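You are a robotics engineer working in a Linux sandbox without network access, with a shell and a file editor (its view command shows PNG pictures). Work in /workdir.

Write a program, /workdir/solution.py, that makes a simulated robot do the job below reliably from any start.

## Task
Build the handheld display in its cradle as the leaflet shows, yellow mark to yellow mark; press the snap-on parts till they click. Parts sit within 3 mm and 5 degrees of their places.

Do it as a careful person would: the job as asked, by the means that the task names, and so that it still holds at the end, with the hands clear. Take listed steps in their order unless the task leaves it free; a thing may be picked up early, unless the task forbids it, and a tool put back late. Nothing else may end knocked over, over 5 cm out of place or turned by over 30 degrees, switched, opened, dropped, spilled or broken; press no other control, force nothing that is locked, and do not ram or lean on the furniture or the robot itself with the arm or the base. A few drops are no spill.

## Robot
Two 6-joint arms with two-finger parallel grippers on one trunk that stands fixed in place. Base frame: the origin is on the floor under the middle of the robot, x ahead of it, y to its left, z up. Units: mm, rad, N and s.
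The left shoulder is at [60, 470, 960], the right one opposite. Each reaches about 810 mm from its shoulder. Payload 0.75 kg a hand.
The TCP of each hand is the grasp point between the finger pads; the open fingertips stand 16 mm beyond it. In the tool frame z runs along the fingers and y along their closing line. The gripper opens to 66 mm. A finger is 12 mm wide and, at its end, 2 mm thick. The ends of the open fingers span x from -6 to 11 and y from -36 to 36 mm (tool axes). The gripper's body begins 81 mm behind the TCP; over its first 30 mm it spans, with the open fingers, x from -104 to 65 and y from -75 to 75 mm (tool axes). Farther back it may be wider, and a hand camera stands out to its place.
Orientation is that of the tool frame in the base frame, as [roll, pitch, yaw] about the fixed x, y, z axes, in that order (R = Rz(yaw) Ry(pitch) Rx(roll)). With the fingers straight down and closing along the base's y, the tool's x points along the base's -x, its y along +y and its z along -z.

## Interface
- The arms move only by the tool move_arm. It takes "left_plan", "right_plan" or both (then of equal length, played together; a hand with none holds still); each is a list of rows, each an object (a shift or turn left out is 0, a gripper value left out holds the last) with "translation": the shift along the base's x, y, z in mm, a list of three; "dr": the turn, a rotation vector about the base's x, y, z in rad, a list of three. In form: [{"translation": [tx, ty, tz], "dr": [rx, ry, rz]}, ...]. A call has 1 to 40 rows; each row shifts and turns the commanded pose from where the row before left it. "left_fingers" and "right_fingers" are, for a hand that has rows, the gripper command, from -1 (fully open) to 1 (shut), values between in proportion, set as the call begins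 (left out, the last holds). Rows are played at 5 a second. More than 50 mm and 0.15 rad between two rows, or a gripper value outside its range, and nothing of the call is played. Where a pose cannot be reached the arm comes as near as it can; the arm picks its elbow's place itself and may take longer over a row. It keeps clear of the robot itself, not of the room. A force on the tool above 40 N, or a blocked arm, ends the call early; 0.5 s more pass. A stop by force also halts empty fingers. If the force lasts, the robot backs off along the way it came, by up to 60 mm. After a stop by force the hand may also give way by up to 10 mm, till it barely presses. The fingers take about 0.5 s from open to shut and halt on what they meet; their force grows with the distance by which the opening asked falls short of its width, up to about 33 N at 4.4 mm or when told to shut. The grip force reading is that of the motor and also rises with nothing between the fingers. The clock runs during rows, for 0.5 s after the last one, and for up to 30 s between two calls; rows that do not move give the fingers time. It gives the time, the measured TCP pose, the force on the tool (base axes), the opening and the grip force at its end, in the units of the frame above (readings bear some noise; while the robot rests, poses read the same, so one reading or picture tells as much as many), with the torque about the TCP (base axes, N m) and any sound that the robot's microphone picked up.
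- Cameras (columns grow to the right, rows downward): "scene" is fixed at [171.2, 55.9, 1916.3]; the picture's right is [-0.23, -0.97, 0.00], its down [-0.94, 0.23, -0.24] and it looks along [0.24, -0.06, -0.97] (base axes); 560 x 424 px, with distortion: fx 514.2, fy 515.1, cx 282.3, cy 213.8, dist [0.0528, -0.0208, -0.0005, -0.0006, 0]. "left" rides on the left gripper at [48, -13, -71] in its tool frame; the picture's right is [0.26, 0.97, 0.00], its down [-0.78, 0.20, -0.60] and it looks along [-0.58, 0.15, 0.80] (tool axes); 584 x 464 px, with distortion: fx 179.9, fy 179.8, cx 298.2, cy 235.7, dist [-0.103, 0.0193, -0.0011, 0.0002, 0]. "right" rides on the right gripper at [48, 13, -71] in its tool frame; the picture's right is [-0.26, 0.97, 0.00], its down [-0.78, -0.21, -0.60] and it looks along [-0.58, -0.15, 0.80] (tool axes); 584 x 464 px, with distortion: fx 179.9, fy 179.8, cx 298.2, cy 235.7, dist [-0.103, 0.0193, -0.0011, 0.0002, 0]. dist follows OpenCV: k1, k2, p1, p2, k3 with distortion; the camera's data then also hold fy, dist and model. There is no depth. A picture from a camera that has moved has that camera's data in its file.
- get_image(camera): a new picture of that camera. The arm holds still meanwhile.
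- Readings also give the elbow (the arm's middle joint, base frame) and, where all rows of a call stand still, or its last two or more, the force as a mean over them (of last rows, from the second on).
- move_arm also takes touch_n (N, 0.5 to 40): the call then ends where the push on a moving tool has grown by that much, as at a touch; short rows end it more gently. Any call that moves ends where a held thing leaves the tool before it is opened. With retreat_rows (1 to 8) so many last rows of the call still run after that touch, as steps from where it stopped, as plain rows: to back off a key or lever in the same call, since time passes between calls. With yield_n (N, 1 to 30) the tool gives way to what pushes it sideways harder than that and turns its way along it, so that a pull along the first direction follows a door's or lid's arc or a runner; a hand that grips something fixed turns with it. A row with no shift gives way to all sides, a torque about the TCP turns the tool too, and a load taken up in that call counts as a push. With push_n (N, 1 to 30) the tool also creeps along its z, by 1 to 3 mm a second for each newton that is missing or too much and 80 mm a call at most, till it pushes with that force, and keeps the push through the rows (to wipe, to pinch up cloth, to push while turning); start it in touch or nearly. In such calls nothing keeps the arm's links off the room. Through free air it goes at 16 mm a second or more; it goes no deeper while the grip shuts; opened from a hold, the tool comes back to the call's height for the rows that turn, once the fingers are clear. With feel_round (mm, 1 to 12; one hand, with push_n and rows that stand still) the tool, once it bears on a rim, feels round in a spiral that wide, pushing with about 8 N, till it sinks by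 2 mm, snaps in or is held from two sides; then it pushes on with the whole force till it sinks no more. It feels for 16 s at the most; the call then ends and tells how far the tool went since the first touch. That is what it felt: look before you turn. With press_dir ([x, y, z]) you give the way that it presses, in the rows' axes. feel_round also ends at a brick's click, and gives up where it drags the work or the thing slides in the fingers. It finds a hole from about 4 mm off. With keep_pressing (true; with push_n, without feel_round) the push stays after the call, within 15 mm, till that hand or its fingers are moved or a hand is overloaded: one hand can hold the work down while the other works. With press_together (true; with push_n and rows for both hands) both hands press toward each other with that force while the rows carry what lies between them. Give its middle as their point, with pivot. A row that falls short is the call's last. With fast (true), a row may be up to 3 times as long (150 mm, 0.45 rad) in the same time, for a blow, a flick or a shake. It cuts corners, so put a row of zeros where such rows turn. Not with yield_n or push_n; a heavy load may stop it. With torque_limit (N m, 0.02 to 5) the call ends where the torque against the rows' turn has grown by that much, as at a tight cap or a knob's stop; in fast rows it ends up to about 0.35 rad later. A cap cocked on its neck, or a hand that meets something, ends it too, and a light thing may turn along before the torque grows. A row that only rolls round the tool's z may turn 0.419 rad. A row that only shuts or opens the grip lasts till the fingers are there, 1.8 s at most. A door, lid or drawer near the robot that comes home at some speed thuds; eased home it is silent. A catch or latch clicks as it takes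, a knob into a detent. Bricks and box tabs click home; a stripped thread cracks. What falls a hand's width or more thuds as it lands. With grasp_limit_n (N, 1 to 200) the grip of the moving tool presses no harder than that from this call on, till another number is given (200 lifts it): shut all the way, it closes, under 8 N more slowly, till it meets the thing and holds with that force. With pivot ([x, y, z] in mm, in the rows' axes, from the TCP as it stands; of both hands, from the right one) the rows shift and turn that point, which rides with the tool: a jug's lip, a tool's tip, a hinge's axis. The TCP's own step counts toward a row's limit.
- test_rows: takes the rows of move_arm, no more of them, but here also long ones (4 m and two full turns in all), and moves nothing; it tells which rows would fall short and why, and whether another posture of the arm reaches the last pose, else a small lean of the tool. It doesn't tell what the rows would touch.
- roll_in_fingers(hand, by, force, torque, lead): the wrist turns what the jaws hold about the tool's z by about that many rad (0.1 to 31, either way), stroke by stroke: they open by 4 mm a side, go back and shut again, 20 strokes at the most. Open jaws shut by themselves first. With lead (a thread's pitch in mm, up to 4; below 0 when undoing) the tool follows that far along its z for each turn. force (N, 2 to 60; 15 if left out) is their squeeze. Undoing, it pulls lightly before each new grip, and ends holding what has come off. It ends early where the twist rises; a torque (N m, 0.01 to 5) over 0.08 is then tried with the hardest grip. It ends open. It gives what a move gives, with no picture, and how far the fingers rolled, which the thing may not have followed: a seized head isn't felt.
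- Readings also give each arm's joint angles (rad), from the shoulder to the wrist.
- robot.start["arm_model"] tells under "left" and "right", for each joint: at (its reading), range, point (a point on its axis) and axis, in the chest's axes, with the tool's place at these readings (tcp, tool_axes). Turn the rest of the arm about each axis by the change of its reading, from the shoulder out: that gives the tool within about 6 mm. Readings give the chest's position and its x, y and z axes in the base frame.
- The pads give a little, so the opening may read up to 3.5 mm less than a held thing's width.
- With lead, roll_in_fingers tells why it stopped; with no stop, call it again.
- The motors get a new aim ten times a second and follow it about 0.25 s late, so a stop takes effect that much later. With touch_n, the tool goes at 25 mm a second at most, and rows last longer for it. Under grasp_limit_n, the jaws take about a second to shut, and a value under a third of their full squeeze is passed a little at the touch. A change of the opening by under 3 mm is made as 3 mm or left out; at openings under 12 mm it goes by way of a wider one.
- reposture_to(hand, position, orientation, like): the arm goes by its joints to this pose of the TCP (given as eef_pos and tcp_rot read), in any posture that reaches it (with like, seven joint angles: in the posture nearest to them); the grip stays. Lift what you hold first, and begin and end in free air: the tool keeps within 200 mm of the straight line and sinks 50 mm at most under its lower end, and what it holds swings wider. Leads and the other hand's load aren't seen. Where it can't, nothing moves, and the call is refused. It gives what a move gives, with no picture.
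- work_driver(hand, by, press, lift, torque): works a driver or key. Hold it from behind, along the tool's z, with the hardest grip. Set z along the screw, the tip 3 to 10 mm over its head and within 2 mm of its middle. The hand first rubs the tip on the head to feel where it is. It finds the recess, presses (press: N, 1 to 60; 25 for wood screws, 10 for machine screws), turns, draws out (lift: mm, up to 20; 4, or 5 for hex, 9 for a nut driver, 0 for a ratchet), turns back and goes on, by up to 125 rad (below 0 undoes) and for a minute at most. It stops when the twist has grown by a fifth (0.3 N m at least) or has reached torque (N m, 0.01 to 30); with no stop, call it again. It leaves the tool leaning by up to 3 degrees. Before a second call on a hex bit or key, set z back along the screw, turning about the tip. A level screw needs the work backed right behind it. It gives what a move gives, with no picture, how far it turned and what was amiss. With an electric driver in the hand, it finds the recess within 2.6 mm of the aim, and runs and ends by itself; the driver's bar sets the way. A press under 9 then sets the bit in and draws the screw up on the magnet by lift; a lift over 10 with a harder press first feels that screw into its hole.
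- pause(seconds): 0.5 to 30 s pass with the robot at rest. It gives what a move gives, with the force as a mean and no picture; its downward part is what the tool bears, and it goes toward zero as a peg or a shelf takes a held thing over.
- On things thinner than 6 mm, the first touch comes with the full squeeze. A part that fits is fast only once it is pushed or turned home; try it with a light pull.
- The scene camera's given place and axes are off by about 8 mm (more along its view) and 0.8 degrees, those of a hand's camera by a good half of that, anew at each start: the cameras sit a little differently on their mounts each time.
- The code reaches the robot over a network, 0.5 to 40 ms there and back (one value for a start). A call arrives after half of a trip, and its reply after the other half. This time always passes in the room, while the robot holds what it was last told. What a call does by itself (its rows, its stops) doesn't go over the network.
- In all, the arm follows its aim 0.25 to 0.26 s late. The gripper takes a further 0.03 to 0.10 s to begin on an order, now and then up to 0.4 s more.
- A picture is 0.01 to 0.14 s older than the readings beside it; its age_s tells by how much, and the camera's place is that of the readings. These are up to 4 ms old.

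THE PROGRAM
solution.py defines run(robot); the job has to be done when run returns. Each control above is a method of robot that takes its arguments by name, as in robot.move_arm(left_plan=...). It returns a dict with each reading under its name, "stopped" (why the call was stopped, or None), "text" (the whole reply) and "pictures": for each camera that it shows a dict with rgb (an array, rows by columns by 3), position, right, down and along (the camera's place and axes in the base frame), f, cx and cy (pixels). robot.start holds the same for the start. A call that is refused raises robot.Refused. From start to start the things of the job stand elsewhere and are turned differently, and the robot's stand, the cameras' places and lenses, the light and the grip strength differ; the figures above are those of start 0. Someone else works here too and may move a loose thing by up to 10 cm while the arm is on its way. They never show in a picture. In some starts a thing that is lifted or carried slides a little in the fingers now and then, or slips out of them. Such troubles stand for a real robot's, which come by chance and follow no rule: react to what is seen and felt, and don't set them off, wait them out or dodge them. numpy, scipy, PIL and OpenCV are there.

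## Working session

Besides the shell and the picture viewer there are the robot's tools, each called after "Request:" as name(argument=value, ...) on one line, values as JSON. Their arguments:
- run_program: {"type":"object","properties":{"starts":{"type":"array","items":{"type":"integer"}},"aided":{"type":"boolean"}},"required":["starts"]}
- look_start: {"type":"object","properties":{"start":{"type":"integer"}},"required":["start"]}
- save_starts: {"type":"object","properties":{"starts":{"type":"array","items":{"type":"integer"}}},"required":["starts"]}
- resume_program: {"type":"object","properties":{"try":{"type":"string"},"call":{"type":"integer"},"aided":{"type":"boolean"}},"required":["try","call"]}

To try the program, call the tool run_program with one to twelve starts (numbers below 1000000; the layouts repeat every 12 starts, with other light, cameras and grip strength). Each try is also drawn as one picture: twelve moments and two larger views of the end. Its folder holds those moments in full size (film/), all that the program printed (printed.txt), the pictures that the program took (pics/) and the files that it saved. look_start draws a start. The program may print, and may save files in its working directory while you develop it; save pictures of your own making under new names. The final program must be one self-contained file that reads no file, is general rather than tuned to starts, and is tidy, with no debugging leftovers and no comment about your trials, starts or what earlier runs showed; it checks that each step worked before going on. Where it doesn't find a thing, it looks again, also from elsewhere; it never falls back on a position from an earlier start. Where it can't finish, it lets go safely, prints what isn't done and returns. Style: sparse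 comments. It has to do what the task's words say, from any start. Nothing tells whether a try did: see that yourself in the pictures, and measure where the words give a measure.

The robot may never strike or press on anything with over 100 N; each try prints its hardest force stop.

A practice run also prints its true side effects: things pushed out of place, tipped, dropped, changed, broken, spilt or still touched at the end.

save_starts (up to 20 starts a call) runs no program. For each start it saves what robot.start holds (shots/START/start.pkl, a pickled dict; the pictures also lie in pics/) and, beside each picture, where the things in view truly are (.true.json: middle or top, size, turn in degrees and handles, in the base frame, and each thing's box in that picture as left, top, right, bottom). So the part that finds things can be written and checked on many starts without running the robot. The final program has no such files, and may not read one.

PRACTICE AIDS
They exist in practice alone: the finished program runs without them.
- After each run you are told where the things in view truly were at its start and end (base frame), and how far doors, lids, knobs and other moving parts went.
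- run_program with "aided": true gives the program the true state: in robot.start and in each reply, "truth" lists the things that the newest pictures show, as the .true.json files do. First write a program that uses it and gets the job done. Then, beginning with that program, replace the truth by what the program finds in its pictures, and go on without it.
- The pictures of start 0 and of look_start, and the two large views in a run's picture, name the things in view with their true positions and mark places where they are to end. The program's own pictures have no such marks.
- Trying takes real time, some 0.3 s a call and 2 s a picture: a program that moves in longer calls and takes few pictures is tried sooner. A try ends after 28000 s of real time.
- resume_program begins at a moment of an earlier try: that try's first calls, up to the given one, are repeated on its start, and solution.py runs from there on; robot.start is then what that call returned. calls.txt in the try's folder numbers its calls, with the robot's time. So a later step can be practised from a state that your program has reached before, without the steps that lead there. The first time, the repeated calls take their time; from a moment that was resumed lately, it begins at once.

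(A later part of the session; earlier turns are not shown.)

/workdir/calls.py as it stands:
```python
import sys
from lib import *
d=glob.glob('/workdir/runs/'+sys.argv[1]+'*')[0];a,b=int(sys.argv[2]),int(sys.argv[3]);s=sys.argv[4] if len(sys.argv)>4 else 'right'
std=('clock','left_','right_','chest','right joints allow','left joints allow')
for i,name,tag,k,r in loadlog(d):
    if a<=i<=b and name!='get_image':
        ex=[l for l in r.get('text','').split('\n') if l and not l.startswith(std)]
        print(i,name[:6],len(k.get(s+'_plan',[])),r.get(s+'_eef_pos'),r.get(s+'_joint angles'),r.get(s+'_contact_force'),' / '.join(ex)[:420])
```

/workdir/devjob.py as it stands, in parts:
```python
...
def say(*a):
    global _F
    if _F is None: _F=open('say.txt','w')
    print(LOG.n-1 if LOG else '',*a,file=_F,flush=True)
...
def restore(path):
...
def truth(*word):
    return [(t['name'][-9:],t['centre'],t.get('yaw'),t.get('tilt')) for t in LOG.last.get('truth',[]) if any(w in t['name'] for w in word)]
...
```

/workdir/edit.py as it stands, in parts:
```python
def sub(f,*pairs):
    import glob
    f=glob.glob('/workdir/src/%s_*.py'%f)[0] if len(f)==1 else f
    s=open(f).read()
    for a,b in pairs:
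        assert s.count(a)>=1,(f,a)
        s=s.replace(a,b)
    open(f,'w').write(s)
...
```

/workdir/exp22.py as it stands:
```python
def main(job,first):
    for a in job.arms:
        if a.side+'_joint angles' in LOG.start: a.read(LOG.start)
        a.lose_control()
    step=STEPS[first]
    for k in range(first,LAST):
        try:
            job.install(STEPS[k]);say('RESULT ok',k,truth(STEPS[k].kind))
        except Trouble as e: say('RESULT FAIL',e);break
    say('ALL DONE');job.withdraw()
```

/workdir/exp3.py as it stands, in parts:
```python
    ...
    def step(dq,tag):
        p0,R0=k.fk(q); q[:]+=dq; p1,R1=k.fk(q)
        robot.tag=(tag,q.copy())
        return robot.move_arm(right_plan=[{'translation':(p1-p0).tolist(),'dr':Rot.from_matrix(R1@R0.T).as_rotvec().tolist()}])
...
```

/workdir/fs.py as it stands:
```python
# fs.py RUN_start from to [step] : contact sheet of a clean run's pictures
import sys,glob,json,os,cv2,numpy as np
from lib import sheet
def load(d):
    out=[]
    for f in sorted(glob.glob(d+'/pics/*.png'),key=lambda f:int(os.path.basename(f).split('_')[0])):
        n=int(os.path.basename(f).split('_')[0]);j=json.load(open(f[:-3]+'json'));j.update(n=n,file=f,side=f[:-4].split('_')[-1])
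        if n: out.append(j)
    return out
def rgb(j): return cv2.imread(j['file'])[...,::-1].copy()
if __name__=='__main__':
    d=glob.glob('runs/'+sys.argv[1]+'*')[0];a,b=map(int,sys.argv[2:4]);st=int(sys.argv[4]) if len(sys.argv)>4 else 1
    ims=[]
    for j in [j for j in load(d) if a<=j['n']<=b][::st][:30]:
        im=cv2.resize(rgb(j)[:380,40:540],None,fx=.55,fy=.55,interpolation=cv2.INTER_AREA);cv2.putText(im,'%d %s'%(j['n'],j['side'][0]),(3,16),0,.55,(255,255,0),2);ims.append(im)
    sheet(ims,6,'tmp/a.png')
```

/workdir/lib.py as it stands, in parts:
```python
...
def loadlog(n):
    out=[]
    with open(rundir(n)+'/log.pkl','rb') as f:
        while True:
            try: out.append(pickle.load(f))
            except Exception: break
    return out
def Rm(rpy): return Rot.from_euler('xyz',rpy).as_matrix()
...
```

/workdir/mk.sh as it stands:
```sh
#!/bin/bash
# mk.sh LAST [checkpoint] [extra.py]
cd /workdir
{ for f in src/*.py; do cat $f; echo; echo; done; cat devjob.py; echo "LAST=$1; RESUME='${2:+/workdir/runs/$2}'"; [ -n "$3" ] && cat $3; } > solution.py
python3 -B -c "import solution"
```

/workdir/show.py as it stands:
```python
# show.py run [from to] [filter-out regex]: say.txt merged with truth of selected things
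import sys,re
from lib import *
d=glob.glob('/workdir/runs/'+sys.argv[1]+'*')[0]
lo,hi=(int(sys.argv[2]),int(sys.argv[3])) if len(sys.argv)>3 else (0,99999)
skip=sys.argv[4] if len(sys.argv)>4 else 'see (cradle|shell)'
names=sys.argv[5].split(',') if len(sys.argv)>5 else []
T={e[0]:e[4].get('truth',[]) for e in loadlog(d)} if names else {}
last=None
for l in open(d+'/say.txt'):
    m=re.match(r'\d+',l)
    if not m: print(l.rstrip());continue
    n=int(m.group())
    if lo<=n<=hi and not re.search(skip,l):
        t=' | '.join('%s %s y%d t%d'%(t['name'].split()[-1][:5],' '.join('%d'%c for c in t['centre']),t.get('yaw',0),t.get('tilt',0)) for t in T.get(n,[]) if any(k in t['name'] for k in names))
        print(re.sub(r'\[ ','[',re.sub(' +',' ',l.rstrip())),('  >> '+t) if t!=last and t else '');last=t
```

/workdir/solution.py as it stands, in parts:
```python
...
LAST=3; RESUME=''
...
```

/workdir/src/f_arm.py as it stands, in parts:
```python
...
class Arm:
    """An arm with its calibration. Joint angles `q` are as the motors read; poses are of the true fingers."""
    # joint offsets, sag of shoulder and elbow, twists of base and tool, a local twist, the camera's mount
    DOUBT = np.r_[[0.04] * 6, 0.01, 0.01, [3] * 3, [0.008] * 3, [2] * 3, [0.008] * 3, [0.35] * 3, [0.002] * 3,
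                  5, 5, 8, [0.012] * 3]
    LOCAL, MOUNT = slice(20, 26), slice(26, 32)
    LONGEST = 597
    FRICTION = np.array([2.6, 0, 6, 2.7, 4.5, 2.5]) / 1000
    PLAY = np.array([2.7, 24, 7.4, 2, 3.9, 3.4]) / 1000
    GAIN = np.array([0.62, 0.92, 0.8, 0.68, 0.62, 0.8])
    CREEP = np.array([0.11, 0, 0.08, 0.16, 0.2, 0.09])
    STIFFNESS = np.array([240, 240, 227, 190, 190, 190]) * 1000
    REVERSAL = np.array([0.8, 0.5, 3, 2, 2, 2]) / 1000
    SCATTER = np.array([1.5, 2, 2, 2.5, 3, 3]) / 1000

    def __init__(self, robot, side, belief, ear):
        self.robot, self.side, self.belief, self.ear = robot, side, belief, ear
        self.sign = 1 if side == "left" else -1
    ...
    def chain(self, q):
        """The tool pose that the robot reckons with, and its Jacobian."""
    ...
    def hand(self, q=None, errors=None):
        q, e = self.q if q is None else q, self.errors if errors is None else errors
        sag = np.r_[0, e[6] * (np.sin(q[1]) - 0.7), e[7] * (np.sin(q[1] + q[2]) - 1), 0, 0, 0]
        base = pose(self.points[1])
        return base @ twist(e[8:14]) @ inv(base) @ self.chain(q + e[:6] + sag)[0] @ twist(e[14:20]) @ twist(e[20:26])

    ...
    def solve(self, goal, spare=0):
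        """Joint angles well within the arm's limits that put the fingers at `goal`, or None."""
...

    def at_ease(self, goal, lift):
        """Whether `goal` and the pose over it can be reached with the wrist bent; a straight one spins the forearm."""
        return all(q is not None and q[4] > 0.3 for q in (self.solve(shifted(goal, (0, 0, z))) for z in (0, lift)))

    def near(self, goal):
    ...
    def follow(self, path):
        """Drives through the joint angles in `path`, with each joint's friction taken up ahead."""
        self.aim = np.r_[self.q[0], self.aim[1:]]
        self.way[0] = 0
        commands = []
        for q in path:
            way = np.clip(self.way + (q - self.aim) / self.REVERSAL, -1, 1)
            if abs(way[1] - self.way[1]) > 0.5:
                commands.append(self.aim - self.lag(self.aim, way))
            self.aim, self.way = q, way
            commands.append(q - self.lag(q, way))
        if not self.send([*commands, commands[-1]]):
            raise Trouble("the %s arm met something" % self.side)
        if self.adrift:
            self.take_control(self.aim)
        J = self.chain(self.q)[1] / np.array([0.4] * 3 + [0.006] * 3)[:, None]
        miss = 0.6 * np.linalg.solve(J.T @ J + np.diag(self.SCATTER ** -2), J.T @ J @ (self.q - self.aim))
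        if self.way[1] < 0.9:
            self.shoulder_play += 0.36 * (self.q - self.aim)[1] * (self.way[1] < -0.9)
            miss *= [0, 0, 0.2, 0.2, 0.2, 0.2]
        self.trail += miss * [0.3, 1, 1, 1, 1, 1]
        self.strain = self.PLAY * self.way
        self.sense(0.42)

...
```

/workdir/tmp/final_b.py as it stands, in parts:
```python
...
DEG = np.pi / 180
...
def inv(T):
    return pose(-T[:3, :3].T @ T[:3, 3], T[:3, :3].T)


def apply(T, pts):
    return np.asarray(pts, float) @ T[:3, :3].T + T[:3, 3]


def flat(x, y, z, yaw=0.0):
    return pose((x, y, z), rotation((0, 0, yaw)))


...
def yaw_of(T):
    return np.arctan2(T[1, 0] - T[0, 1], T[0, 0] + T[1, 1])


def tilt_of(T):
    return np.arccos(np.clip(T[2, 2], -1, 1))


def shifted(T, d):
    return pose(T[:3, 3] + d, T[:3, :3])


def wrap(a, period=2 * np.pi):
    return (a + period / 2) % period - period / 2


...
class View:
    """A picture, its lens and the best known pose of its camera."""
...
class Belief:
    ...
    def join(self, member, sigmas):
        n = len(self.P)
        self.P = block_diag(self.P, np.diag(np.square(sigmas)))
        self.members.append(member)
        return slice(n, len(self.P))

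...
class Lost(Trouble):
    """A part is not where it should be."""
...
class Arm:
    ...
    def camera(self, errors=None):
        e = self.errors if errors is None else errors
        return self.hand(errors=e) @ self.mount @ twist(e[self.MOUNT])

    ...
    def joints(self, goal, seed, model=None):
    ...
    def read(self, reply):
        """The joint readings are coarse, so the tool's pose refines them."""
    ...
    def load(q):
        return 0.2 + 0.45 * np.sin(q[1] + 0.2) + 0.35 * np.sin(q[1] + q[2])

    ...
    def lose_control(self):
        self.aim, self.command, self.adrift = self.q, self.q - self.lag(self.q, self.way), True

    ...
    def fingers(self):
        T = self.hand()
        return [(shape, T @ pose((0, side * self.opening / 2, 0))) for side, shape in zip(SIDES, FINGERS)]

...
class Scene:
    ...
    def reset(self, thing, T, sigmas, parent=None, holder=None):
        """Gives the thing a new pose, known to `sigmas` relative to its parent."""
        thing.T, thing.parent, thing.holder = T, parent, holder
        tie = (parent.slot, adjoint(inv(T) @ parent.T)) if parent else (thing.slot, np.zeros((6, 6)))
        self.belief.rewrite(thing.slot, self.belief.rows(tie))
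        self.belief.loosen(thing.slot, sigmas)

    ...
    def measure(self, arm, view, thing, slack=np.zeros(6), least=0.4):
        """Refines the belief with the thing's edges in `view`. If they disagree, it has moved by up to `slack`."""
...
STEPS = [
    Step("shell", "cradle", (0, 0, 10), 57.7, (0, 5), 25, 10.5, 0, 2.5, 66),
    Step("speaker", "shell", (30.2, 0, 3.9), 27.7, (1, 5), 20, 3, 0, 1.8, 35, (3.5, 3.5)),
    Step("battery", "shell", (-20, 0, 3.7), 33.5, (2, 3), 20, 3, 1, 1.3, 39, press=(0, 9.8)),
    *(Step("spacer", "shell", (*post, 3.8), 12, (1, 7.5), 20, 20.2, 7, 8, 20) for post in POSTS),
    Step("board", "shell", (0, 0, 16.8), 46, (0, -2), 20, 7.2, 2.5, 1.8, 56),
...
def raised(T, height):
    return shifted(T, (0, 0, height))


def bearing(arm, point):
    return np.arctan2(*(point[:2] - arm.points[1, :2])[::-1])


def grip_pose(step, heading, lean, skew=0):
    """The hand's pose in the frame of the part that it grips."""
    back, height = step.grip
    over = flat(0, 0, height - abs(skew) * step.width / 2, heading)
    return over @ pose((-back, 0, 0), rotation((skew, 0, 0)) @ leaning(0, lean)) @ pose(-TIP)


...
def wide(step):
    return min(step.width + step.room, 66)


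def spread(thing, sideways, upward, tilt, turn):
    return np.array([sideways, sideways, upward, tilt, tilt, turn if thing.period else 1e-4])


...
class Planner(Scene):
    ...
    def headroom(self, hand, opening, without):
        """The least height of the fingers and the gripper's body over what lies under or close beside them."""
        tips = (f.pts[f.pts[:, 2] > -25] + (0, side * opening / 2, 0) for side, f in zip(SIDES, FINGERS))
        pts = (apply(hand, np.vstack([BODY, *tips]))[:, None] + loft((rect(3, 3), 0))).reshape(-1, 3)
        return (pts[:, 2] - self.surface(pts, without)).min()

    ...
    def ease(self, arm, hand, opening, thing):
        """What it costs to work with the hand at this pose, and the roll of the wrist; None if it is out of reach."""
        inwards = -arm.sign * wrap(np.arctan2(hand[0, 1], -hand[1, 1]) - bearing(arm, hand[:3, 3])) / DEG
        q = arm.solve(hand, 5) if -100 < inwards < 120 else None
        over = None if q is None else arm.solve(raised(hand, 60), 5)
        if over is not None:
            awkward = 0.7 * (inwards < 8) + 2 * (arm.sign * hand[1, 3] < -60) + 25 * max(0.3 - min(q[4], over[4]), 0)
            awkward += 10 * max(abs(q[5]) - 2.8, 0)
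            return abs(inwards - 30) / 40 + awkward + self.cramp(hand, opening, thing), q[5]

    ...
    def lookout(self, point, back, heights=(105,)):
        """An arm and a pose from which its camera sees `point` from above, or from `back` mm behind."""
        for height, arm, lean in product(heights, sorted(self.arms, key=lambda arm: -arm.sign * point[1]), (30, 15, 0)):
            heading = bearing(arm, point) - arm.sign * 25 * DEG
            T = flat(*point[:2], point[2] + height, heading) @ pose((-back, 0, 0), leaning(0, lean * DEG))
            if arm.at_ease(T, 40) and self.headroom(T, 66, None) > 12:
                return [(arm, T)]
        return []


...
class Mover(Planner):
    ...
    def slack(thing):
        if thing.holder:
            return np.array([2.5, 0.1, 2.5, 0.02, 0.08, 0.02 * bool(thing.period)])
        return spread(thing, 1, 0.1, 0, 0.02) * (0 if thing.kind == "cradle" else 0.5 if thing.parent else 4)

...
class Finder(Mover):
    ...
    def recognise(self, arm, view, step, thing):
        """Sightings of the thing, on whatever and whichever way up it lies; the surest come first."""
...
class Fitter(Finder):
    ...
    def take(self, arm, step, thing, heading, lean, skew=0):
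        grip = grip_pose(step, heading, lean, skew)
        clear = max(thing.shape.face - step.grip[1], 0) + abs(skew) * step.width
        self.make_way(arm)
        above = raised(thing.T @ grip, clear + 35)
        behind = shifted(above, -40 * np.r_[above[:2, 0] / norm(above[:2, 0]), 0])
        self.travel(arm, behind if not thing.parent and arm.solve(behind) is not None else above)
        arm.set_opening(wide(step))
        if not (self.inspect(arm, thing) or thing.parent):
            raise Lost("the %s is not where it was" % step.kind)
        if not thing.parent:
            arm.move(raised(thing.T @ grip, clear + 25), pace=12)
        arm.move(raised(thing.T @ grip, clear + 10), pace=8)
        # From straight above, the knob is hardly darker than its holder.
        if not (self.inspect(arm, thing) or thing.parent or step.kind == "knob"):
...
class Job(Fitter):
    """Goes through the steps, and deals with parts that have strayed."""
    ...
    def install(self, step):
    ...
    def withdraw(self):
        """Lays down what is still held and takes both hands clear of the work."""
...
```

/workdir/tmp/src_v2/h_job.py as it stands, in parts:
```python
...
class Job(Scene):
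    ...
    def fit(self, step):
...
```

```bash
cd /workdir && python3 calls.py 040_start158 964 972 left | cut -c1-200; python3 calls.py 044_start179 80 90 right | cut -c1-200; python3 show.py 044_start179 70 140 'see (cradle|shell)|nudge' shell | cut -c1-200;  python3 show.py 040_start158 940 1030 'see |nudge' | cut -c1-200 | head -30; python3 - <<'E'
from lib import *
for d,ns,s in (('040_start158',(966,970,982),'left'),('044_start179',(85,),'right')):
    for i,name,tag,a,r in loadlog('/workdir/runs/'+d):
        if i in ns:
            R=Rm(r[s+'_tcp_rot']);p=np.array(r[s+'_eef_pos'])
            print(i,p,np.round(r[s+'_tcp_rot'],2),(np.array([(0,38,-60),(0,-38,-60),(-79,0,-112),(36,0,-71)])@R.T+p).round(0).tolist(), r[('right' if s=='left' else 'left')+'_eef_pos'])
E
```

```text
964 move_a 3 [482.6, 355.7, 882.8] [0.243, 0.384, 0.0, 1.648, 0.052, 1.103, 1.796] [-1.7, 0.5, 2.5] 
965 move_a 21 [330.8, 575.2, 836.6] [-0.6, -0.047, 0.0, 2.639, 1.279, 0.354, 1.272] [5.1, 3.7, -3.6] 
966 move_a 12 [331.8, 575.2, 798.3] [-0.599, 0.131, 0.0, 2.653, 1.805, 0.347, 0.714] [1.7, 1.4, 2.8] left hand out of reach, approached as far as the arm can: row 9 (row 9: the arm would meet the robo
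968 move_a 10 [334.9, 572.8, 842.1] [-0.602, -0.058, 0.0, 2.621, 1.22, 0.389, 1.335] [1.1, -0.4, -4.8] 
969 move_a 3 [335.3, 573.1, 842.5] [-0.602, -0.058, 0.0, 2.621, 1.223, 0.389, 1.333] [1.4, -0.1, -2.8] 
970 move_a 13 [330.4, 574.9, 798.7] [-0.6, 0.126, 0.0, 2.655, 1.782, 0.347, 0.744] [0.2, 0.9, 2.2] left hand out of reach, approached as far as the arm can: row 11 (row 11: the arm would meet the robo
972 move_a 10 [333.7, 571.6, 842.0] [-0.602, -0.058, 0.0, 2.62, 1.192, 0.396, 1.372] [0.8, -1.6, -5.2] 
80 move_a 12 [321.2, -247.9, 790.8] [0.635, 0.246, 0.0, 2.335, 0.396, 0.319, 2.279] [-4.1, -3.8, 2.2] 
83 move_a 9 [319.2, -247.6, 835.7] [0.632, 0.106, 0.0, 2.311, 0.288, 0.482, 2.396] [-0.7, 0.9, -5.7] 
84 move_a 26 [274.0, -302.1, 830.9] [0.456, -0.084, 0.0, 2.775, 1.918, 0.305, 0.82] [5.0, 2.5, -1.9] 
85 move_a 10 [272.3, -296.5, 817.4] [0.461, 0.003, 0.0, 2.766, 2.049, 0.351, 0.677] [0.6, 1.0, 3.2] right hand out of reach, approached as far as the arm can: row 6 (row 6: the arm would meet the robo
86 move_a 3 [272.0, -296.6, 817.2] [0.461, 0.003, 0.0, 2.766, 2.049, 0.353, 0.677] [0.2, 1.4, 2.9] 
88 move_a 8 [289.4, -265.3, 799.2] [0.557, 0.15, 0.0, 2.646, 2.171, 0.323, 0.639] [-4.6, -4.9, 2.5] 
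89 move_a 8 [285.9, -268.0, 779.1] [0.555, 0.237, 0.0, 2.649, 2.321, 0.368, 0.476] [0.8, 1.4, 1.9] 
73 TROUBLE a pose is out of reach   >> shell 328 -229 752 y-124 t0
78 sight [(0.66, [321.0, -232.0, 740.0], 'shell'), (0.65, [321.0, -232.0, 740.0], 'shell'), (0.65, [321.0, -232.0, 740.0], 'shell')] 
81 sight [(0.66, [321.0, -232.0, 740.0], 'shell'), (0.66, [321.0, -232.0, 740.0], 'shell'), (0.66, [321.0, -232.0, 740.0], 'shell')] 
81 adopt shell 0.66 [320.9 -232. 739.5] -125 0 
82 retrieve shell right 57.7 (np.float64(33.975), 5) 14 180.0 38.0 False 
101 gripped 57.7 22.5 [-3.7 -3.5 6.8] 
102 put down [376.7 -52.3 759.3] [-0. 0.6 -0.8]   >> shell 322 -226 829 y-123 t4
117 sight [(0.72, [377.0, -9.0, 740.0], 'shell'), (0.72, [377.0, -9.0, 740.0], 'shell'), (0.72, [377.0, -9.0, 740.0], 'shell')]   >> shell 382 -7 752 y-91 t0
120 sight [(0.66, [377.0, -9.0, 740.0], 'shell'), (0.66, [377.0, -9.0, 740.0], 'shell'), (0.59, [377.0, -9.0, 740.0], 'shell')] 
120 adopt shell 0.66 [377. -9. 740.] -91 0 
121 shell left [30. 0. 0. 0.] 
140 gripped 57.4 23.1 [-2.8 2.8 3.6] 
943 sight [] 
948 sight [] 
950 TEXT ['heard: thud'] 
953 sight [] 
958 sight [] 
963 sight [(0.38, [343.0, 565.0, 741.0], 'board'), (0.37, [344.0, 564.0, 742.0], 'board'), (0.37, [344.0, 564.0, 741.0], 'board')] 
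967 sight [(0.6, [342.0, 566.0, 739.0], 'board'), (0.6, [342.0, 566.0, 739.0], 'board'), (0.6, [342.0, 566.0, 739.0], 'board')] 
967 adopt board 0.6 [342.3 566. 739.2] -98 0 
971 retrieve board left 9.2 40 (np.float64(-27.0), 3.5) 14 0.0 32.0 False 8.5 
973 STOP stopped in row 10 (left hand): the arm was blocked; the commanded pose is now the measured one 
973 TROUBLE the left arm met something 
979 sight [(0.66, [342.0, 566.0, 739.0], 'board'), (0.65, [342.0, 566.0, 739.0], 'board'), (0.33, [342.0, 566.0, 739.0], 'board')] 
983 sight [(0.61, [342.0, 566.0, 739.0], 'board'), (0.61, [342.0, 566.0, 739.0], 'board'), (0.61, [342.0, 566.0, 739.0], 'board')] 
983 adopt board 0.61 [342.3 566. 739.1] -98 0 
987 retrieve board left 9.0 40 (np.float64(-27.0), 3.5) 14 0.0 38.0 False 8.5 
989 STOP stopped in row 10 (left hand): the force on the tool passed its limit at 44 N (the readings are from after the 
989 TROUBLE the left arm met something 
995 sight [(0.65, [342.0, 566.0, 739.0], 'board'), (0.65, [342.0, 566.0, 739.0], 'board'), (0.65, [342.0, 566.0, 739.0], 'board')] 
999 sight [(0.6, [342.0, 566.0, 739.0], 'board'), (0.6, [342.0, 566.0, 739.0], 'board'), (0.6, [342.0, 566.0, 739.0], 'board')] 
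999 adopt board 0.6 [342.3 565.9 739.2] -98 0 
1000 retrieve board left 9.0 40 (np.float64(-27.0), 3.5) 14 0.0 38.0 False 8.5 
1002 STOP stopped in row 10 (left hand): the arm was blocked (hand on something outside); the commanded pose is now the 
1002 TROUBLE the left arm met something 
1008 sight [(0.65, [342.0, 566.0, 739.0], 'board'), (0.65, [342.0, 566.0, 739.0], 'board'), (0.65, [342.0, 566.0, 739.0], 'board')] 
1011 sight [(0.61, [342.0, 565.0, 739.0], 'board'), (0.61, [342.0, 565.0, 739.0], 'board'), (0.61, [342.0, 565.0, 739.0], 'board')] 
1011 adopt board 0.61 [341.8 565.4 739.1] -98 0 
1015 retrieve board left 8.9 40 (np.float64(-27.0), 3.5) 14 0.0 32.0 False 8.5 
1017 STOP stopped in row 7 (left hand): the force on the tool passed its limit at 40 N (the readings are from after the 
1017 TROUBLE the left arm met something 
1023 sight [(0.65, [342.0, 566.0, 739.0], 'board'), (0.65, [342.0, 566.0, 739.0], 'board'), (0.65, [342.0, 566.0, 739.0], 'board')] 
966 [331.8 575.2 798.3] [ 3.14 -0.55 -0.09] [[297.0, 540.0, 850.0], [304.0, 616.0, 849.0], [207.0, 586.0, 853.0], [326.0, 576.0, 878.0]] [375.2, -522.8, 928.5]
970 [330.4 574.9 798.7] [ 3.13 -0.54 -0.07] [[296.0, 540.0, 850.0], [302.0, 616.0, 850.0], [205.0, 585.0, 854.0], [325.0, 576.0, 878.0]] [375.2, -522.8, 928.3]
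982 [328.  576.  798.5] [ 3.14 -0.53 -0.07] [[295.0, 541.0, 850.0], [301.0, 616.0, 850.0], [204.0, 585.0, 855.0], [323.0, 577.0, 878.0]] [375.2, -522.7, 928.0]
85 [ 272.3 -296.5  817.4] [-3.08 -0.61  0.92] [[285.0, -348.0, 865.0], [223.0, -304.0, 868.0], [199.0, -403.0, 863.0], [269.0, -308.0, 896.0]] [380.1, 519.0, 935.6]
```

```bash
cd /workdir && grep -n "def play" -A14 src/f_arm.py && python3 - <<'E'
from edit import sub
sub('f',('''    LONGEST = 597
''','''    LONGEST = 597
    # points of the gripper that must stay ahead of the robot's own stand, and the least x that they may have
    BULK, STAND = np.array([(0, 38, -60), (0, -38, -60), (-79, 0, -112), (36, 0, -71)]), 217
'''),
('''    def at_ease(self, goal, lift):
        """Whether `goal` and the pose over it can be reached with the wrist bent; a straight one spins the forearm."""
        return all(q is not None and q[4] > 0.3 for q in (self.solve(shifted(goal, (0, 0, z))) for z in (0, lift)))
''','''    def reach(self, goal, spare=0):
        """Like `solve`, but only if the gripper also keeps clear of the stand."""
        q = self.solve(goal, spare)
        return q if q is not None and apply(self.chain(q)[0], self.BULK)[:, 0].min() > self.STAND + spare else None

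    def at_ease(self, goal, lift):
        """Whether `goal` and the pose over it can be reached with the wrist bent; a straight one spins the forearm."""
        return all(q is not None and q[4] > 0.3 for q in (self.reach(shifted(goal, (0, 0, z))) for z in (0, lift)))
'''),
('''        self.trail += miss * [0.3, 1, 1, 1, 1, 1]
''','''        self.trail = np.clip(self.trail + miss * [0.3, 1, 1, 1, 1, 1], -0.04, 0.04)
        self.shoulder_play = np.clip(self.shoulder_play, 0, 0.12)
'''))
sub('h',('''arm.solve(behind) is not None''','''arm.reach(behind) is not None'''),
('''        q = arm.solve(hand, 5) if -100 < inwards < 120 else None
''','''        q = arm.reach(hand, 5) if -100 < inwards < (120 if hand[0, 3] > 330 else 170) else None
'''),
('''        for height, arm, lean in product(heights, sorted(self.arms, key=lambda arm: -arm.sign * point[1]), (30, 15, 0)):
            heading = bearing(arm, point) - arm.sign * 25 * DEG
''','''        arms = sorted(self.arms, key=lambda arm: -arm.sign * point[1])
        for turn, height, arm, lean in product((25, 75, 120), heights, arms, (30, 15, 0)):
            heading = bearing(arm, point) - arm.sign * turn * DEG
'''))
E
```

```text
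184:    def play(self, rows, **options):
185-        """Returns whether all rows were played."""
186-        self.origin = self.hand()[:3, 3]
187-        self.read(self.call("move_arm", **{self.side + "_plan": rows}, **options))
188-        if self.reply["stopped"]:
189-            say("  STOP", self.reply["stopped"][:110])
190-            self.lose_control()
191-            if "left the tool" in self.reply["stopped"]:
192-                raise Lost("the part slipped from the fingers")
193-        return not self.reply["stopped"]
194-
195-    def send(self, commands, **options):
196-        if any(q is None for q in commands):
197-            raise Trouble("a pose is out of reach")
198-        rows, T = [], self.chain(self.command)[0]
```

```bash
cd /workdir && python3 - <<'E'
from edit import sub
sub('f',('''        if self.reply["stopped"]:
            say("  STOP", self.reply["stopped"][:110])
            self.lose_control()
            if "left the tool" in self.reply["stopped"]:
                raise Lost("the part slipped from the fingers")
        return not self.reply["stopped"]
''','''        cut_short = self.reply["stopped"] or "out of reach" in self.reply["text"]
        if cut_short:
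            say("  STOP", str(cut_short)[:110])
            self.lose_control()
            if "left the tool" in (self.reply["stopped"] or ""):
                raise Lost("the part slipped from the fingers")
        return not cut_short
'''))
E
./mk.sh 3 056_start209/cp_2.pkl exp22.py; cat > off.py <<'E'
# offline recognition on a clean run's pictures
import sys,numpy as np,solution as S
from fs import load,rgb
S.say=lambda *a:print(*a)
class R: pass
def setview(job,j,opening=66):
    arm=job.arms[j['side']=='right'];j=dict(j,rgb=rgb(j))
    view=S.View(j);T=view.T@S.inv(arm.mount)
    q=arm.solve(T)
    if q is None: q=arm.q
    arm.q=arm.joints(T,q);arm.opening=opening
    view.T,view.fingers=arm.camera(),arm.fingers()
    return arm,view
E
sed -n 1,1p /dev/null; grep -n "def recognise" -A42 src/h_job.py | grep -n "say" 
```

```text
32:424-        say("  sight", [(round(float(m), 2), T[:3, 3].round().tolist(), k) for m, T, k, *_ in sorted(found, key=lambda f: -f[0])[:3]])
```

Request:
resume_program(try="055_start209", call=156, aided=true)

```text
start 209: the program ran to its end; ended at 593 s after 107 calls; force stops 0; side effects: none; picture: runs/059_start209/film.png
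truly, at the start (base frame, mm): back shell middle [442.0, -231.0, 752.0], turned -78.0 degrees; round speaker middle [434.0, -431.0, 745.0], turned -93.0 degrees; white spacer middle [614.0, -255.0, 752.0], turned -74.0 degrees; white spacer middle [628.0, -305.0, 752.0], turned -74.0 degrees; white spacer middle [643.0, -355.0, 752.0], turned -74.0 degrees; white spacer middle [658.0, -405.0, 752.0], turned -74.0 degrees; circuit board middle [351.0, 302.0, 771.0], turned -88.0 degrees; light guide middle [436.0, 343.0, 758.0], turned -93.0 degrees; diffuser middle [435.0, 251.0, 757.0], turned -90.0 degrees; black screen middle [435.0, 159.0, 758.0], turned -87.0 degrees; battery middle [329.0, -398.0, 745.0], turned -119.0 degrees; backlight frame middle [350.0, 157.0, 763.0], turned -90.0 degrees; steel bezel middle [520.0, 250.0, 756.0], turned -90.0 degrees; front cover middle [535.0, -235.0, 751.0], turned -88.0 degrees; red key cap middle [662.0, -241.0, 752.0], turned -74.0 degrees; yellow key cap middle [676.0, -291.0, 752.0], turned -74.0 degrees
truly, at the end (base frame, mm): back shell middle [500.0, -10.0, 762.0], turned -90.0 degrees; round speaker middle [500.0, -40.0, 759.0], turned -65.0 degrees; white spacer middle [614.0, -255.0, 752.0], turned -74.0 degrees; white spacer middle [628.0, -305.0, 752.0], turned -74.0 degrees; white spacer middle [643.0, -355.0, 752.0], turned -74.0 degrees; white spacer middle [658.0, -405.0, 752.0], turned -74.0 degrees; circuit board middle [351.0, 302.0, 771.0], turned -88.0 degrees; light guide middle [436.0, 343.0, 758.0], turned -93.0 degrees; diffuser middle [435.0, 251.0, 757.0], turned -90.0 degrees; black screen middle [435.0, 159.0, 758.0], turned -87.0 degrees; battery middle [500.0, 10.0, 759.0],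 turned -90.0 degrees; backlight frame middle [350.0, 157.0, 763.0], turned -90.0 degrees; steel bezel middle [520.0, 250.0, 756.0], turned -90.0 degrees; front cover middle [535.0, -235.0, 751.0], turned -88.0 degrees; red key cap middle [662.0, -241.0, 752.0], turned -74.0 degrees; yellow key cap middle [676.0, -291.0, 752.0], turned -74.0 degrees
```

```bash
cd /workdir && grep -v "see \|nudge" runs/059_start209/say.txt | cut -c1-150; cat > off207.py <<'E'
from off import *
job=S.restore('runs/056_start207/cp_12.pkl');step=S.STEPS[12]
thing=next(t for t in job.things if t.kind=='bezel');job.reset(thing,S.flat(590,300,0),np.zeros(6))
S.Scene.measure=S._measure
_so=S.standing_out;_mm=S.mismatch;_as=S.Scene.assess
def so(view,painted,shape,T,o):
    r=_so(view,painted,shape,T,o);print('      standing',T[:3,3].round(),round(r,2));return r
def mm(view,c,sc):
    r=_mm(view,c,sc);print('      left',c.mean(0).round(),round(r[0]/r[1],2));return r
def ass(self,arm,view,kind,first,lie,ground,scenery=()):
    for m,T in _as(self,arm,view,kind,first,lie,ground,scenery):
        if m>0.1: print('   assess',round(m,2),first[:3,3].round(),round(S.tilt_of(first)/S.DEG),'->',T[:3,3].round(),round(S.yaw_of(T)/S.DEG),round(S.tilt_of(T)/S.DEG))
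        yield m,T
S.standing_out=so;S.mismatch=mm;S.Scene.assess=ass
for j in load('runs/055_start207'):
    if j['n'] in map(int,sys.argv[1:]):
        print('==',j['n']);arm,view=setview(job,j);job.recognise(arm,view,step,thing)
E
python3 off207.py 780 784 804 820
```

```text
163 battery right [ 30.   0. 180. 180.]
168 TROUBLE the battery is not where it was
173   sight [(0.52, [244.0, -344.0, 740.0], 'battery'), (0.52, [244.0, -344.0, 740.0], 'battery'), (0.52, [244.0, -343.0, 740.0], 'battery')]
177   sight [(0.74, [244.0, -343.0, 740.0], 'battery'), (0.74, [244.0, -343.0, 740.0], 'battery'), (0.74, [244.0, -343.0, 739.0], 'battery')]
177   adopt battery 0.74 [ 244.4 -343.   739.6] -123 2
178 retrieve battery right 49.6 (3, 3) 14 270.0 32.0 False
194   gripped 49.1 17.3 [ 3.7 -1.5  5.8]
195   put down [383.9 -14.  757.7] [-0.5  0.3 -0.8]
208   sight [(0.74, [374.0, -11.0, 741.0], 'battery'), (0.74, [374.0, -11.0, 741.0], 'battery'), (0.73, [374.0, -11.0, 740.0], 'battery')]
211   sight [(0.77, [374.0, -10.0, 740.0], 'battery'), (0.77, [374.0, -10.0, 740.0], 'battery'), (0.77, [374.0, -10.0, 740.0], 'battery')]
211   adopt battery 0.77 [374.3 -10.5 740.3] -120 3
212 battery left [30.  0.  0.  0.]
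231   gripped 33.1 18.8 [-0.2  0.7  4.8]
240   hover [-2.1 -1.2 11.2 -3.8 12.3  6.8]
244   down [ 0.1 -0.   0.6 -0.7  8.2  7.7]
249   left True [0.  0.1 0.1 0.  0.  7.5]
259   touch [1.1 0.9 1.5]
260    press 4 [ 0.5 -0.6  0. ] F [ 0.6  1.  10. ]
261    press 8 [ 0.6 -0.7 -0.4] F [-3.6  3.7 13.6]
262    press 12 [ 0.7 -0.8 -0.6] F [ 2.7 -1.9 18.1]
263    TEXT ['heard: snap']
263    press 16 [ 0.2 -0.4 -1.7] F [-3.9  2.8 18.3]
268   left True [ 0.1 -0.1 -0.   0.   0.   2.2]
268 RESULT ok 2 [('battery', [500.0, 10.0, 759.0], -90.0, 0)]
268 ALL DONE
== 780
   assess 0.16 [588. 302. 753.] 0 -> [586. 304. 752.] 70 0
   assess 0.39 [595. 299. 753.] 9 -> [595. 301. 754.] 72 7
   assess 0.38 [593. 302. 754.] 8 -> [595. 301. 754.] 72 7
      left [586. 304. 756.] 1.1
      standing [586. 304. 753.] 0.05
      left [595. 301. 757.] 0.74
      standing [595. 301. 754.] 0.5
      left [595. 301. 757.] 0.75
      standing [595. 301. 754.] 0.5
  sight [(0.44, [595.0, 301.0, 754.0], 'bezel'), (0.44, [595.0, 301.0, 754.0], 'bezel'), (0.09, [586.0, 304.0, 753.0], 'bezel')]
== 784
   assess 0.27 [595. 301. 754.] 8 -> [595. 301. 753.] 71 9
   assess 0.27 [593. 302. 754.] 8 -> [595. 301. 753.] 71 9
   assess 0.13 [582. 305. 753.] 0 -> [587. 304. 752.] 70 1
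      left [596. 301. 757.] 0.79
      standing [595. 301. 753.] 0.48
      left [596. 301. 757.] 0.79
      standing [595. 301. 753.] 0.49
      left [587. 304. 756.] 1.0
      standing [587. 304. 752.] -0.16
  sight [(0.35, [595.0, 301.0, 753.0], 'bezel'), (0.35, [595.0, 301.0, 753.0], 'bezel'), (0.09, [587.0, 304.0, 752.0], 'bezel')]
== 804
   assess 0.11 [591. 300. 753.] 0 -> [586. 305. 752.] 70 0
   assess 0.25 [593. 300. 754.] 8 -> [595. 301. 753.] 72 8
   assess 0.25 [596. 301. 754.] 8 -> [595. 301. 753.] 72 8
   assess 0.15 [580. 302. 753.] 11 -> [587. 304. 752.] 70 4
      left [595. 301. 757.] 0.76
      standing [595. 301. 753.] 0.51
      left [595. 301. 757.] 0.76
      standing [595. 301. 753.] 0.51
      left [587. 304. 756.] 0.99
      standing [587. 304. 752.] -0.11
  sight [(0.35, [595.0, 301.0, 753.0], 'bezel'), (0.35, [595.0, 301.0, 753.0], 'bezel'), (0.1, [587.0, 304.0, 752.0], 'bezel')]
== 820
   assess 0.24 [595. 298. 754.] 8 -> [595. 301. 753.] 72 8
   assess 0.24 [593. 302. 754.] 7 -> [595. 301. 753.] 72 8
   assess 0.12 [581. 306. 753.] 0 -> [586. 305. 750.] 70 6
      left [595. 301. 756.] 0.79
      standing [595. 301. 753.] 0.48
      left [595. 301. 756.] 0.79
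      standing [595. 301. 753.] 0.47
  sight [(0.33, [595.0, 301.0, 753.0], 'bezel'), (0.33, [595.0, 301.0, 753.0], 'bezel')]
```

```bash
cd /workdir && cat > off207b.py <<'E'
from off import *
import traceback
job=S.restore('runs/056_start207/cp_12.pkl');step=S.STEPS[12]
thing=next(t for t in job.things if t.kind=='bezel');job.reset(thing,S.flat(590,300,0),np.zeros(6))
S.Scene.measure=S._measure
J={j['n']:j for j in load('runs/055_start207')}
arm,view=setview(job,J[804]);mark,T,kind=job.recognise(arm,view,step,thing)[0]
thing.ground,thing.strayed=[],True
job.reset(thing,T,S.spread(thing,2,2.5,0.06,1/36))
arm,view=setview(job,J[820]);print(job.measure(arm,view,thing,job.slack(thing),0.4),thing.fit.score,thing.T.round(2))
plan=job.plan(step,thing);print(plan and (plan[0].side,np.array(plan[1:])/S.DEG))
if plan:
    arm,lean,skew,heading,_=plan
    hand=thing.T@S.grip_pose(step,heading,lean,skew)
    print('headroom',job.headroom(hand,S.wide(step),thing),S.apply(hand,S.TIP),arm.solve(hand))
    grip=S.grip_pose(step,heading,lean,skew);clear = max(thing.shape.face - step.grip[1], 0) + abs(skew) * step.width
    for h in (clear+35,clear+25,clear+10): print(h,arm.solve(S.raised(hand,h)))
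for heading in (0,180):
  for lean in (9,18,30,39):
    hand=thing.T@S.grip_pose(step,heading*S.DEG,lean*S.DEG,0);a=job.arms[0]
    print(heading,lean,round(-a.sign*S.wrap(np.arctan2(hand[0,1],-hand[1,1])-S.bearing(a,hand[:3,3]))/S.DEG),a.solve(hand,5),job.ease(a,hand,S.wide(step),thing))
E
python3 off207b.py; sed -n 775,800p runs/055_start207/calls.txt | tr '\n' ';'
```

```text
  sight [(0.35, [594.0, 302.0, 753.0], 'bezel'), (0.1, [586.0, 305.0, 752.0], 'bezel')]
True 0.5612022034230534 [[  0.3  -0.9   0.1 594. ]
 [  0.9   0.3  -0.  301.6]
 [ -0.    0.1   1.  753.2]
 [  0.    0.    0.    1. ]]
('left', array([30., -6.,  0.,  0.]))
headroom 5.40142373729168 [593.1 300.8 749.1] [ 0.5  1.1  0.8 -0.5  1.4 -1.2]
46.77787565803085 [ 0.5  1.   0.8 -0.5  1.4 -1.3]
36.77787565803085 [ 0.5  1.   0.8 -0.5  1.4 -1.3]
21.77787565803085 [ 0.5  1.1  0.8 -0.5  1.4 -1.2]
0 9 -89 [ 0.4  1.2  0.6 -0.1  1.5 -1.5] None
0 18 -90 None None
0 30 -90 None None
0 39 -90 None None
180 9 91 None None
180 18 91 None None
180 30 92 None None
180 39 92 None None
775 1200.0 s move_arm;776 1201.1 s move_arm;777 1202.4 s move_arm;778 1202.4 s get_image;779 1205.9 s move_arm;780 1207.0 s move_arm;781 1209.0 s move_arm;782 1209.0 s get_image;783 1213.0 s move_arm;784 1214.1 s move_arm;785 1215.4 s move_arm;786 1217.3 s move_arm;787 1218.5 s move_arm;788 1218.5 s get_image;789 1221.8 s move_arm;790 1224.4 s move_arm;791 1227.5 s move_arm;792 1228.6 s move_arm;793 1228.7 s get_image;794 1232.2 s move_arm;795 1233.5 s move_arm;796 1235.6 s move_arm;797 1237.0 s move_arm;798 1237.0 s get_image;799 1240.5 s move_arm;800 1244.1 s move_arm;
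```

```bash
cd /workdir && python3 - <<'E'
from fs import load
P=[j['n'] for j in load('runs/055_start207')]
L=[l.split() for l in open('runs/055_start207/calls.txt')]
G=[l for l in L if l[-1]=='get_image']
print(len(P),len(G))
for p,g in zip(P,G):
    if 750<p<840 or 920<p<945: print(p,g)
print([' '.join(l) for l in L if l[0].isdigit() and 725<int(l[0])<750])
E
cat > exp31.py <<'E'
def main(job,first):
    for a in job.arms:
        if a.side+'_joint angles' in LOG.start: a.read(LOG.start)
        a.lose_control()
    step=STEPS[first]
    _at=Job.attempt;n=[0]
    def at(self,step,thing,lost):
        n[0]+=1
        return _at(self,step,thing,lost or n[0]==1)
    Job.attempt=at
    for k in range(first,LAST):
        try:
            job.install(STEPS[k]);say('RESULT ok',k,truth(STEPS[k].kind))
        except Trouble as e: say('RESULT FAIL',e);break
    say('ALL DONE');job.withdraw()
E
./mk.sh 13 056_start207/cp_12.pkl exp31.py
```

```text
194 194
757 ['711', '1088.1', 's', 'get_image']
761 ['715', '1095.9', 's', 'get_image']
764 ['718', '1099.9', 's', 'get_image']
780 ['733', '1120.8', 's', 'get_image']
784 ['737', '1128.2', 's', 'get_image']
790 ['743', '1137.7', 's', 'get_image']
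795 ['748', '1148.3', 's', 'get_image']
800 ['753', '1156.7', 's', 'get_image']
804 ['757', '1166.0', 's', 'get_image']
811 ['763', '1176.5', 's', 'get_image']
816 ['768', '1185.6', 's', 'get_image']
820 ['772', '1193.6', 's', 'get_image']
826 ['778', '1202.4', 's', 'get_image']
830 ['782', '1209.0', 's', 'get_image']
836 ['788', '1218.5', 's', 'get_image']
924 ['873', '1379.1', 's', 'get_image']
929 ['878', '1393.9', 's', 'get_image']
934 ['883', '1400.6', 's', 'get_image']
937 ['886', '1406.8', 's', 'get_image']
943 ['892', '1416.3', 's', 'get_image']
['726 1109.1 s move_arm', '727 1112.5 s move_arm', '728 1114.0 s move_arm', '729 1115.4 s move_arm', '730 1116.1 s reposture_to', '731 1119.5 s move_arm', '732 1120.8 s move_arm', '733 1120.8 s get_image', '734 1124.9 s move_arm', '735 1126.2 s move_arm', '736 1128.2 s move_arm', '737 1128.2 s get_image', '738 1132.4 s move_arm', '739 1133.5 s move_arm', '740 1134.9 s move_arm', '741 1136.6 s move_arm', '742 1137.7 s move_arm', '743 1137.7 s get_image', '744 1141.7 s move_arm', '745 1144.3 s move_arm', '746 1147.2 s move_arm', '747 1148.3 s move_arm', '748 1148.3 s get_image', '749 1151.9 s move_arm']
```

Request:
resume_program(try="055_start207", call=733, aided=true)

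```text
start 207: the program ran to its end; ended at 1357 s after 143 calls; force stops 0; side effects: none; picture: runs/060_start207/film.png
truly, at the start (base frame, mm): back shell middle [368.0, -240.0, 752.0], turned -99.0 degrees; round speaker middle [490.0, -441.0, 745.0], turned -77.0 degrees; white spacer middle [615.0, -292.0, 752.0], turned -89.0 degrees; white spacer middle [616.0, -344.0, 752.0], turned -89.0 degrees; white spacer middle [618.0, -396.0, 752.0], turned -89.0 degrees; circuit board middle [440.0, 408.0, 771.0], turned -109.0 degrees; light guide middle [534.0, 418.0, 758.0], turned -114.0 degrees; diffuser middle [502.0, 331.0, 757.0], turned -111.0 degrees; black screen middle [470.0, 245.0, 758.0], turned -108.0 degrees; battery middle [379.0, -370.0, 745.0], turned -73.0 degrees; backlight frame middle [389.0, 272.0, 763.0], turned -111.0 degrees; steel bezel middle [582.0, 302.0, 756.0], turned -111.0 degrees; front cover middle [519.0, -223.0, 751.0], turned -104.0 degrees; yellow key cap middle [665.0, -290.0, 752.0], turned -89.0 degrees; green key cap middle [666.0, -342.0, 752.0], turned -89.0 degrees; black wheel cap middle [668.0, -394.0, 754.0], turned -89.0 degrees
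truly, at the end (base frame, mm): back shell middle [500.0, -10.0, 762.0], turned -90.0 degrees; circuit board middle [500.0, -11.0, 781.0], turned -90.0 degrees; black screen middle [500.0, 10.0, 779.0], turned -90.0 degrees; steel bezel middle [500.0, 9.0, 780.0], turned -90.0 degrees; front cover middle [519.0, -223.0, 751.0], turned -104.0 degrees; panel holder middle [502.0, 331.0, 748.0], turned -111.0 degrees; tare key middle [409.0, -852.0, 791.0], slid to -0.0 (shut 0.0, open 2.0); peg holder middle [638.0, -317.0, 745.0], turned -90.0 degrees; bench scale middle [335.0, -910.0, 778.0], turned 90.0 degrees
truly, parts that move: tare key slides from 0 (shut) to 2 (open) mm: -0 at the start, -0 to -0 on the way, -0 at the end
```

```bash
cd /workdir && python3 show.py 060 0 9999 'see (cradle|shell|board|frame|panel)|nudge' bezel | cut -c1-190
```

```text
676 sight [(0.49, [594.0, 301.0, 754.0], 'bezel'), (0.49, [594.0, 301.0, 754.0], 'bezel'), (0.49, [594.0, 301.0, 754.0], 'bezel')]   >> bezel 594 297 757 y-108 t7
681 sight [(0.4, [594.0, 301.0, 753.0], 'bezel'), (0.4, [594.0, 301.0, 753.0], 'bezel')] 
687 sight [(0.42, [595.0, 301.0, 753.0], 'bezel'), (0.4, [594.0, 301.0, 753.0], 'bezel'), (0.4, [594.0, 301.0, 753.0], 'bezel')] 
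692 sight [(0.27, [747.0, 68.0, 742.0], 'bezel'), (0.26, [746.0, 69.0, 742.0], 'bezel'), (0.06, [492.0, 58.0, 767.0], 'bezel')] 
697 sight [(0.49, [595.0, 300.0, 755.0], 'bezel'), (0.48, [595.0, 300.0, 754.0], 'bezel')] 
702 sight [(0.46, [594.0, 301.0, 754.0], 'bezel'), (0.44, [594.0, 301.0, 754.0], 'bezel'), (0.13, [751.0, 163.0, 753.0], 'bezel')] 
702 adopt bezel 0.4 [594.5 300.5 753.4] 72 8 
706 see bezel OK 0.52 n274 s0 [0.2 0.5 0. -2.3 -5.4 -0.4] 
706 retrieve bezel left 50.4 (np.float64(-16.290000000000003), -1.5) 14 180.0 12.0 False 
710 see bezel OK 0.72 n181 s1 [-0.1 -0.6 -0.1 6.6 -1. -2.3] 
713 see bezel OK 0.68 n286 s1 [0.3 0.1 0.4 3.1 1.6 2.8] 
718 gripped 50.2 9.1 [-1.5 -0.3 7.1]   >> bezel 595 298 757 y-111 t6
719 put down [577.3 290.4 770.1] [-0.1 -0.2 -1. ]   >> bezel 596 297 824 y-111 t6
733 sight [(0.66, [583.0, 304.0, 752.0], 'bezel'), (0.61, [583.0, 304.0, 752.0], 'bezel'), (0.56, [583.0, 304.0, 753.0], 'bezel')]   >> bezel 583 301 756 y-112 t0
736 sight [(0.47, [583.0, 304.0, 752.0], 'bezel'), (0.46, [583.0, 304.0, 752.0], 'bezel'), (0.46, [583.0, 304.0, 752.0], 'bezel')] 
742 sight [(0.51, [583.0, 304.0, 752.0], 'bezel'), (0.51, [583.0, 304.0, 752.0], 'bezel'), (0.5, [583.0, 304.0, 752.0], 'bezel')] 
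747 sight [(0.31, [584.0, 304.0, 753.0], 'bezel'), (0.31, [584.0, 304.0, 752.0], 'bezel'), (0.31, [584.0, 304.0, 753.0], 'bezel')] 
752 sight [(0.31, [570.0, 299.0, 753.0], 'bezel'), (0.28, [569.0, 298.0, 755.0], 'bezel')] 
752 adopt bezel 0.47 [582.8 304. 752.3] 68 1 
756 see bezel OK 0.69 n181 s0 [0.3 0.1 -0.2 4.7 -0.3 -0.6] 
756 bezel left [30. 0. 180. 0.] 
761 see bezel OK 0.74 n216 s0 [0.5 0.4 -0.3 0.3 5.3 2.8] 
764 see bezel OK 0.66 n196 s1 [-0.3 -0.3 0.1 2.4 1.4 -0.6] 
768 gripped 49.7 9.9 [-6. 1.5 3. ]   >> bezel 582 301 756 y-112 t0
773 see bezel OK 0.60 n221 s2 [0.3 0. 0.5 -15.9 11.2 -8. ]   >> bezel 381 -19 829 y-90 t0
776 see bezel OK 0.61 n189 s1 [-0. 0.1 0.2 -0.8 0.9 3.2]   >> bezel 502 9 816 y-90 t1
778 see bezel NO 0.46 n209 s0 [0. 0.2 0.2 -1.7 2.2 2. ]   >> bezel 501 9 796 y-90 t1
778 hover [-0.1 0.1 15.9 1.3 0.2 -0.7] 
786 down [0.2 0. 1.3 0.4 -0.7 1.8]   >> bezel 501 9 781 y-90 t1
791 see bezel OK 0.76 n216 s2 [0.1 -0.2 1.8 -0.3 -0.4 6.1]   >> bezel 501 9 781 y-90 t0
791 left True [0.1 -0.1 1.1 -0.1 -0.2 5.7] 
806 touch [0.8 2. 1. ] 
807 press 4 [0.3 -0.3 -0.4] F [6.9 -2.2 10.5]   >> bezel 501 9 780 y-90 t0
808 press 8 [0.1 -0.3 -0.5] F [8.5 -2.7 13.9]   >> bezel 501 8 780 y-90 t0
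809 press 12 [-0.7 -0.5 -0.8] F [-2. 2.2 14.5]   >> bezel 501 9 780 y-90 t0
810 TEXT ['heard: snap']   >> bezel 501 9 779 y-90 t0
810 press 16 [-0.3 0.2 -1.8] F [11.6 -6.6 19.7] 
815 see bezel OK 0.76 n224 s2 [-0.1 -0.5 0.6 -0. -0.1 7. ]   >> bezel 500 9 780 y-90 t0
815 left True [-0. -0.2 0.1 0. -0. 3.8] 
815 RESULT ok 12 [('eel bezel', [500.0, 9.0, 780.0], -90.0, 0)] 
815 ALL DONE 
```

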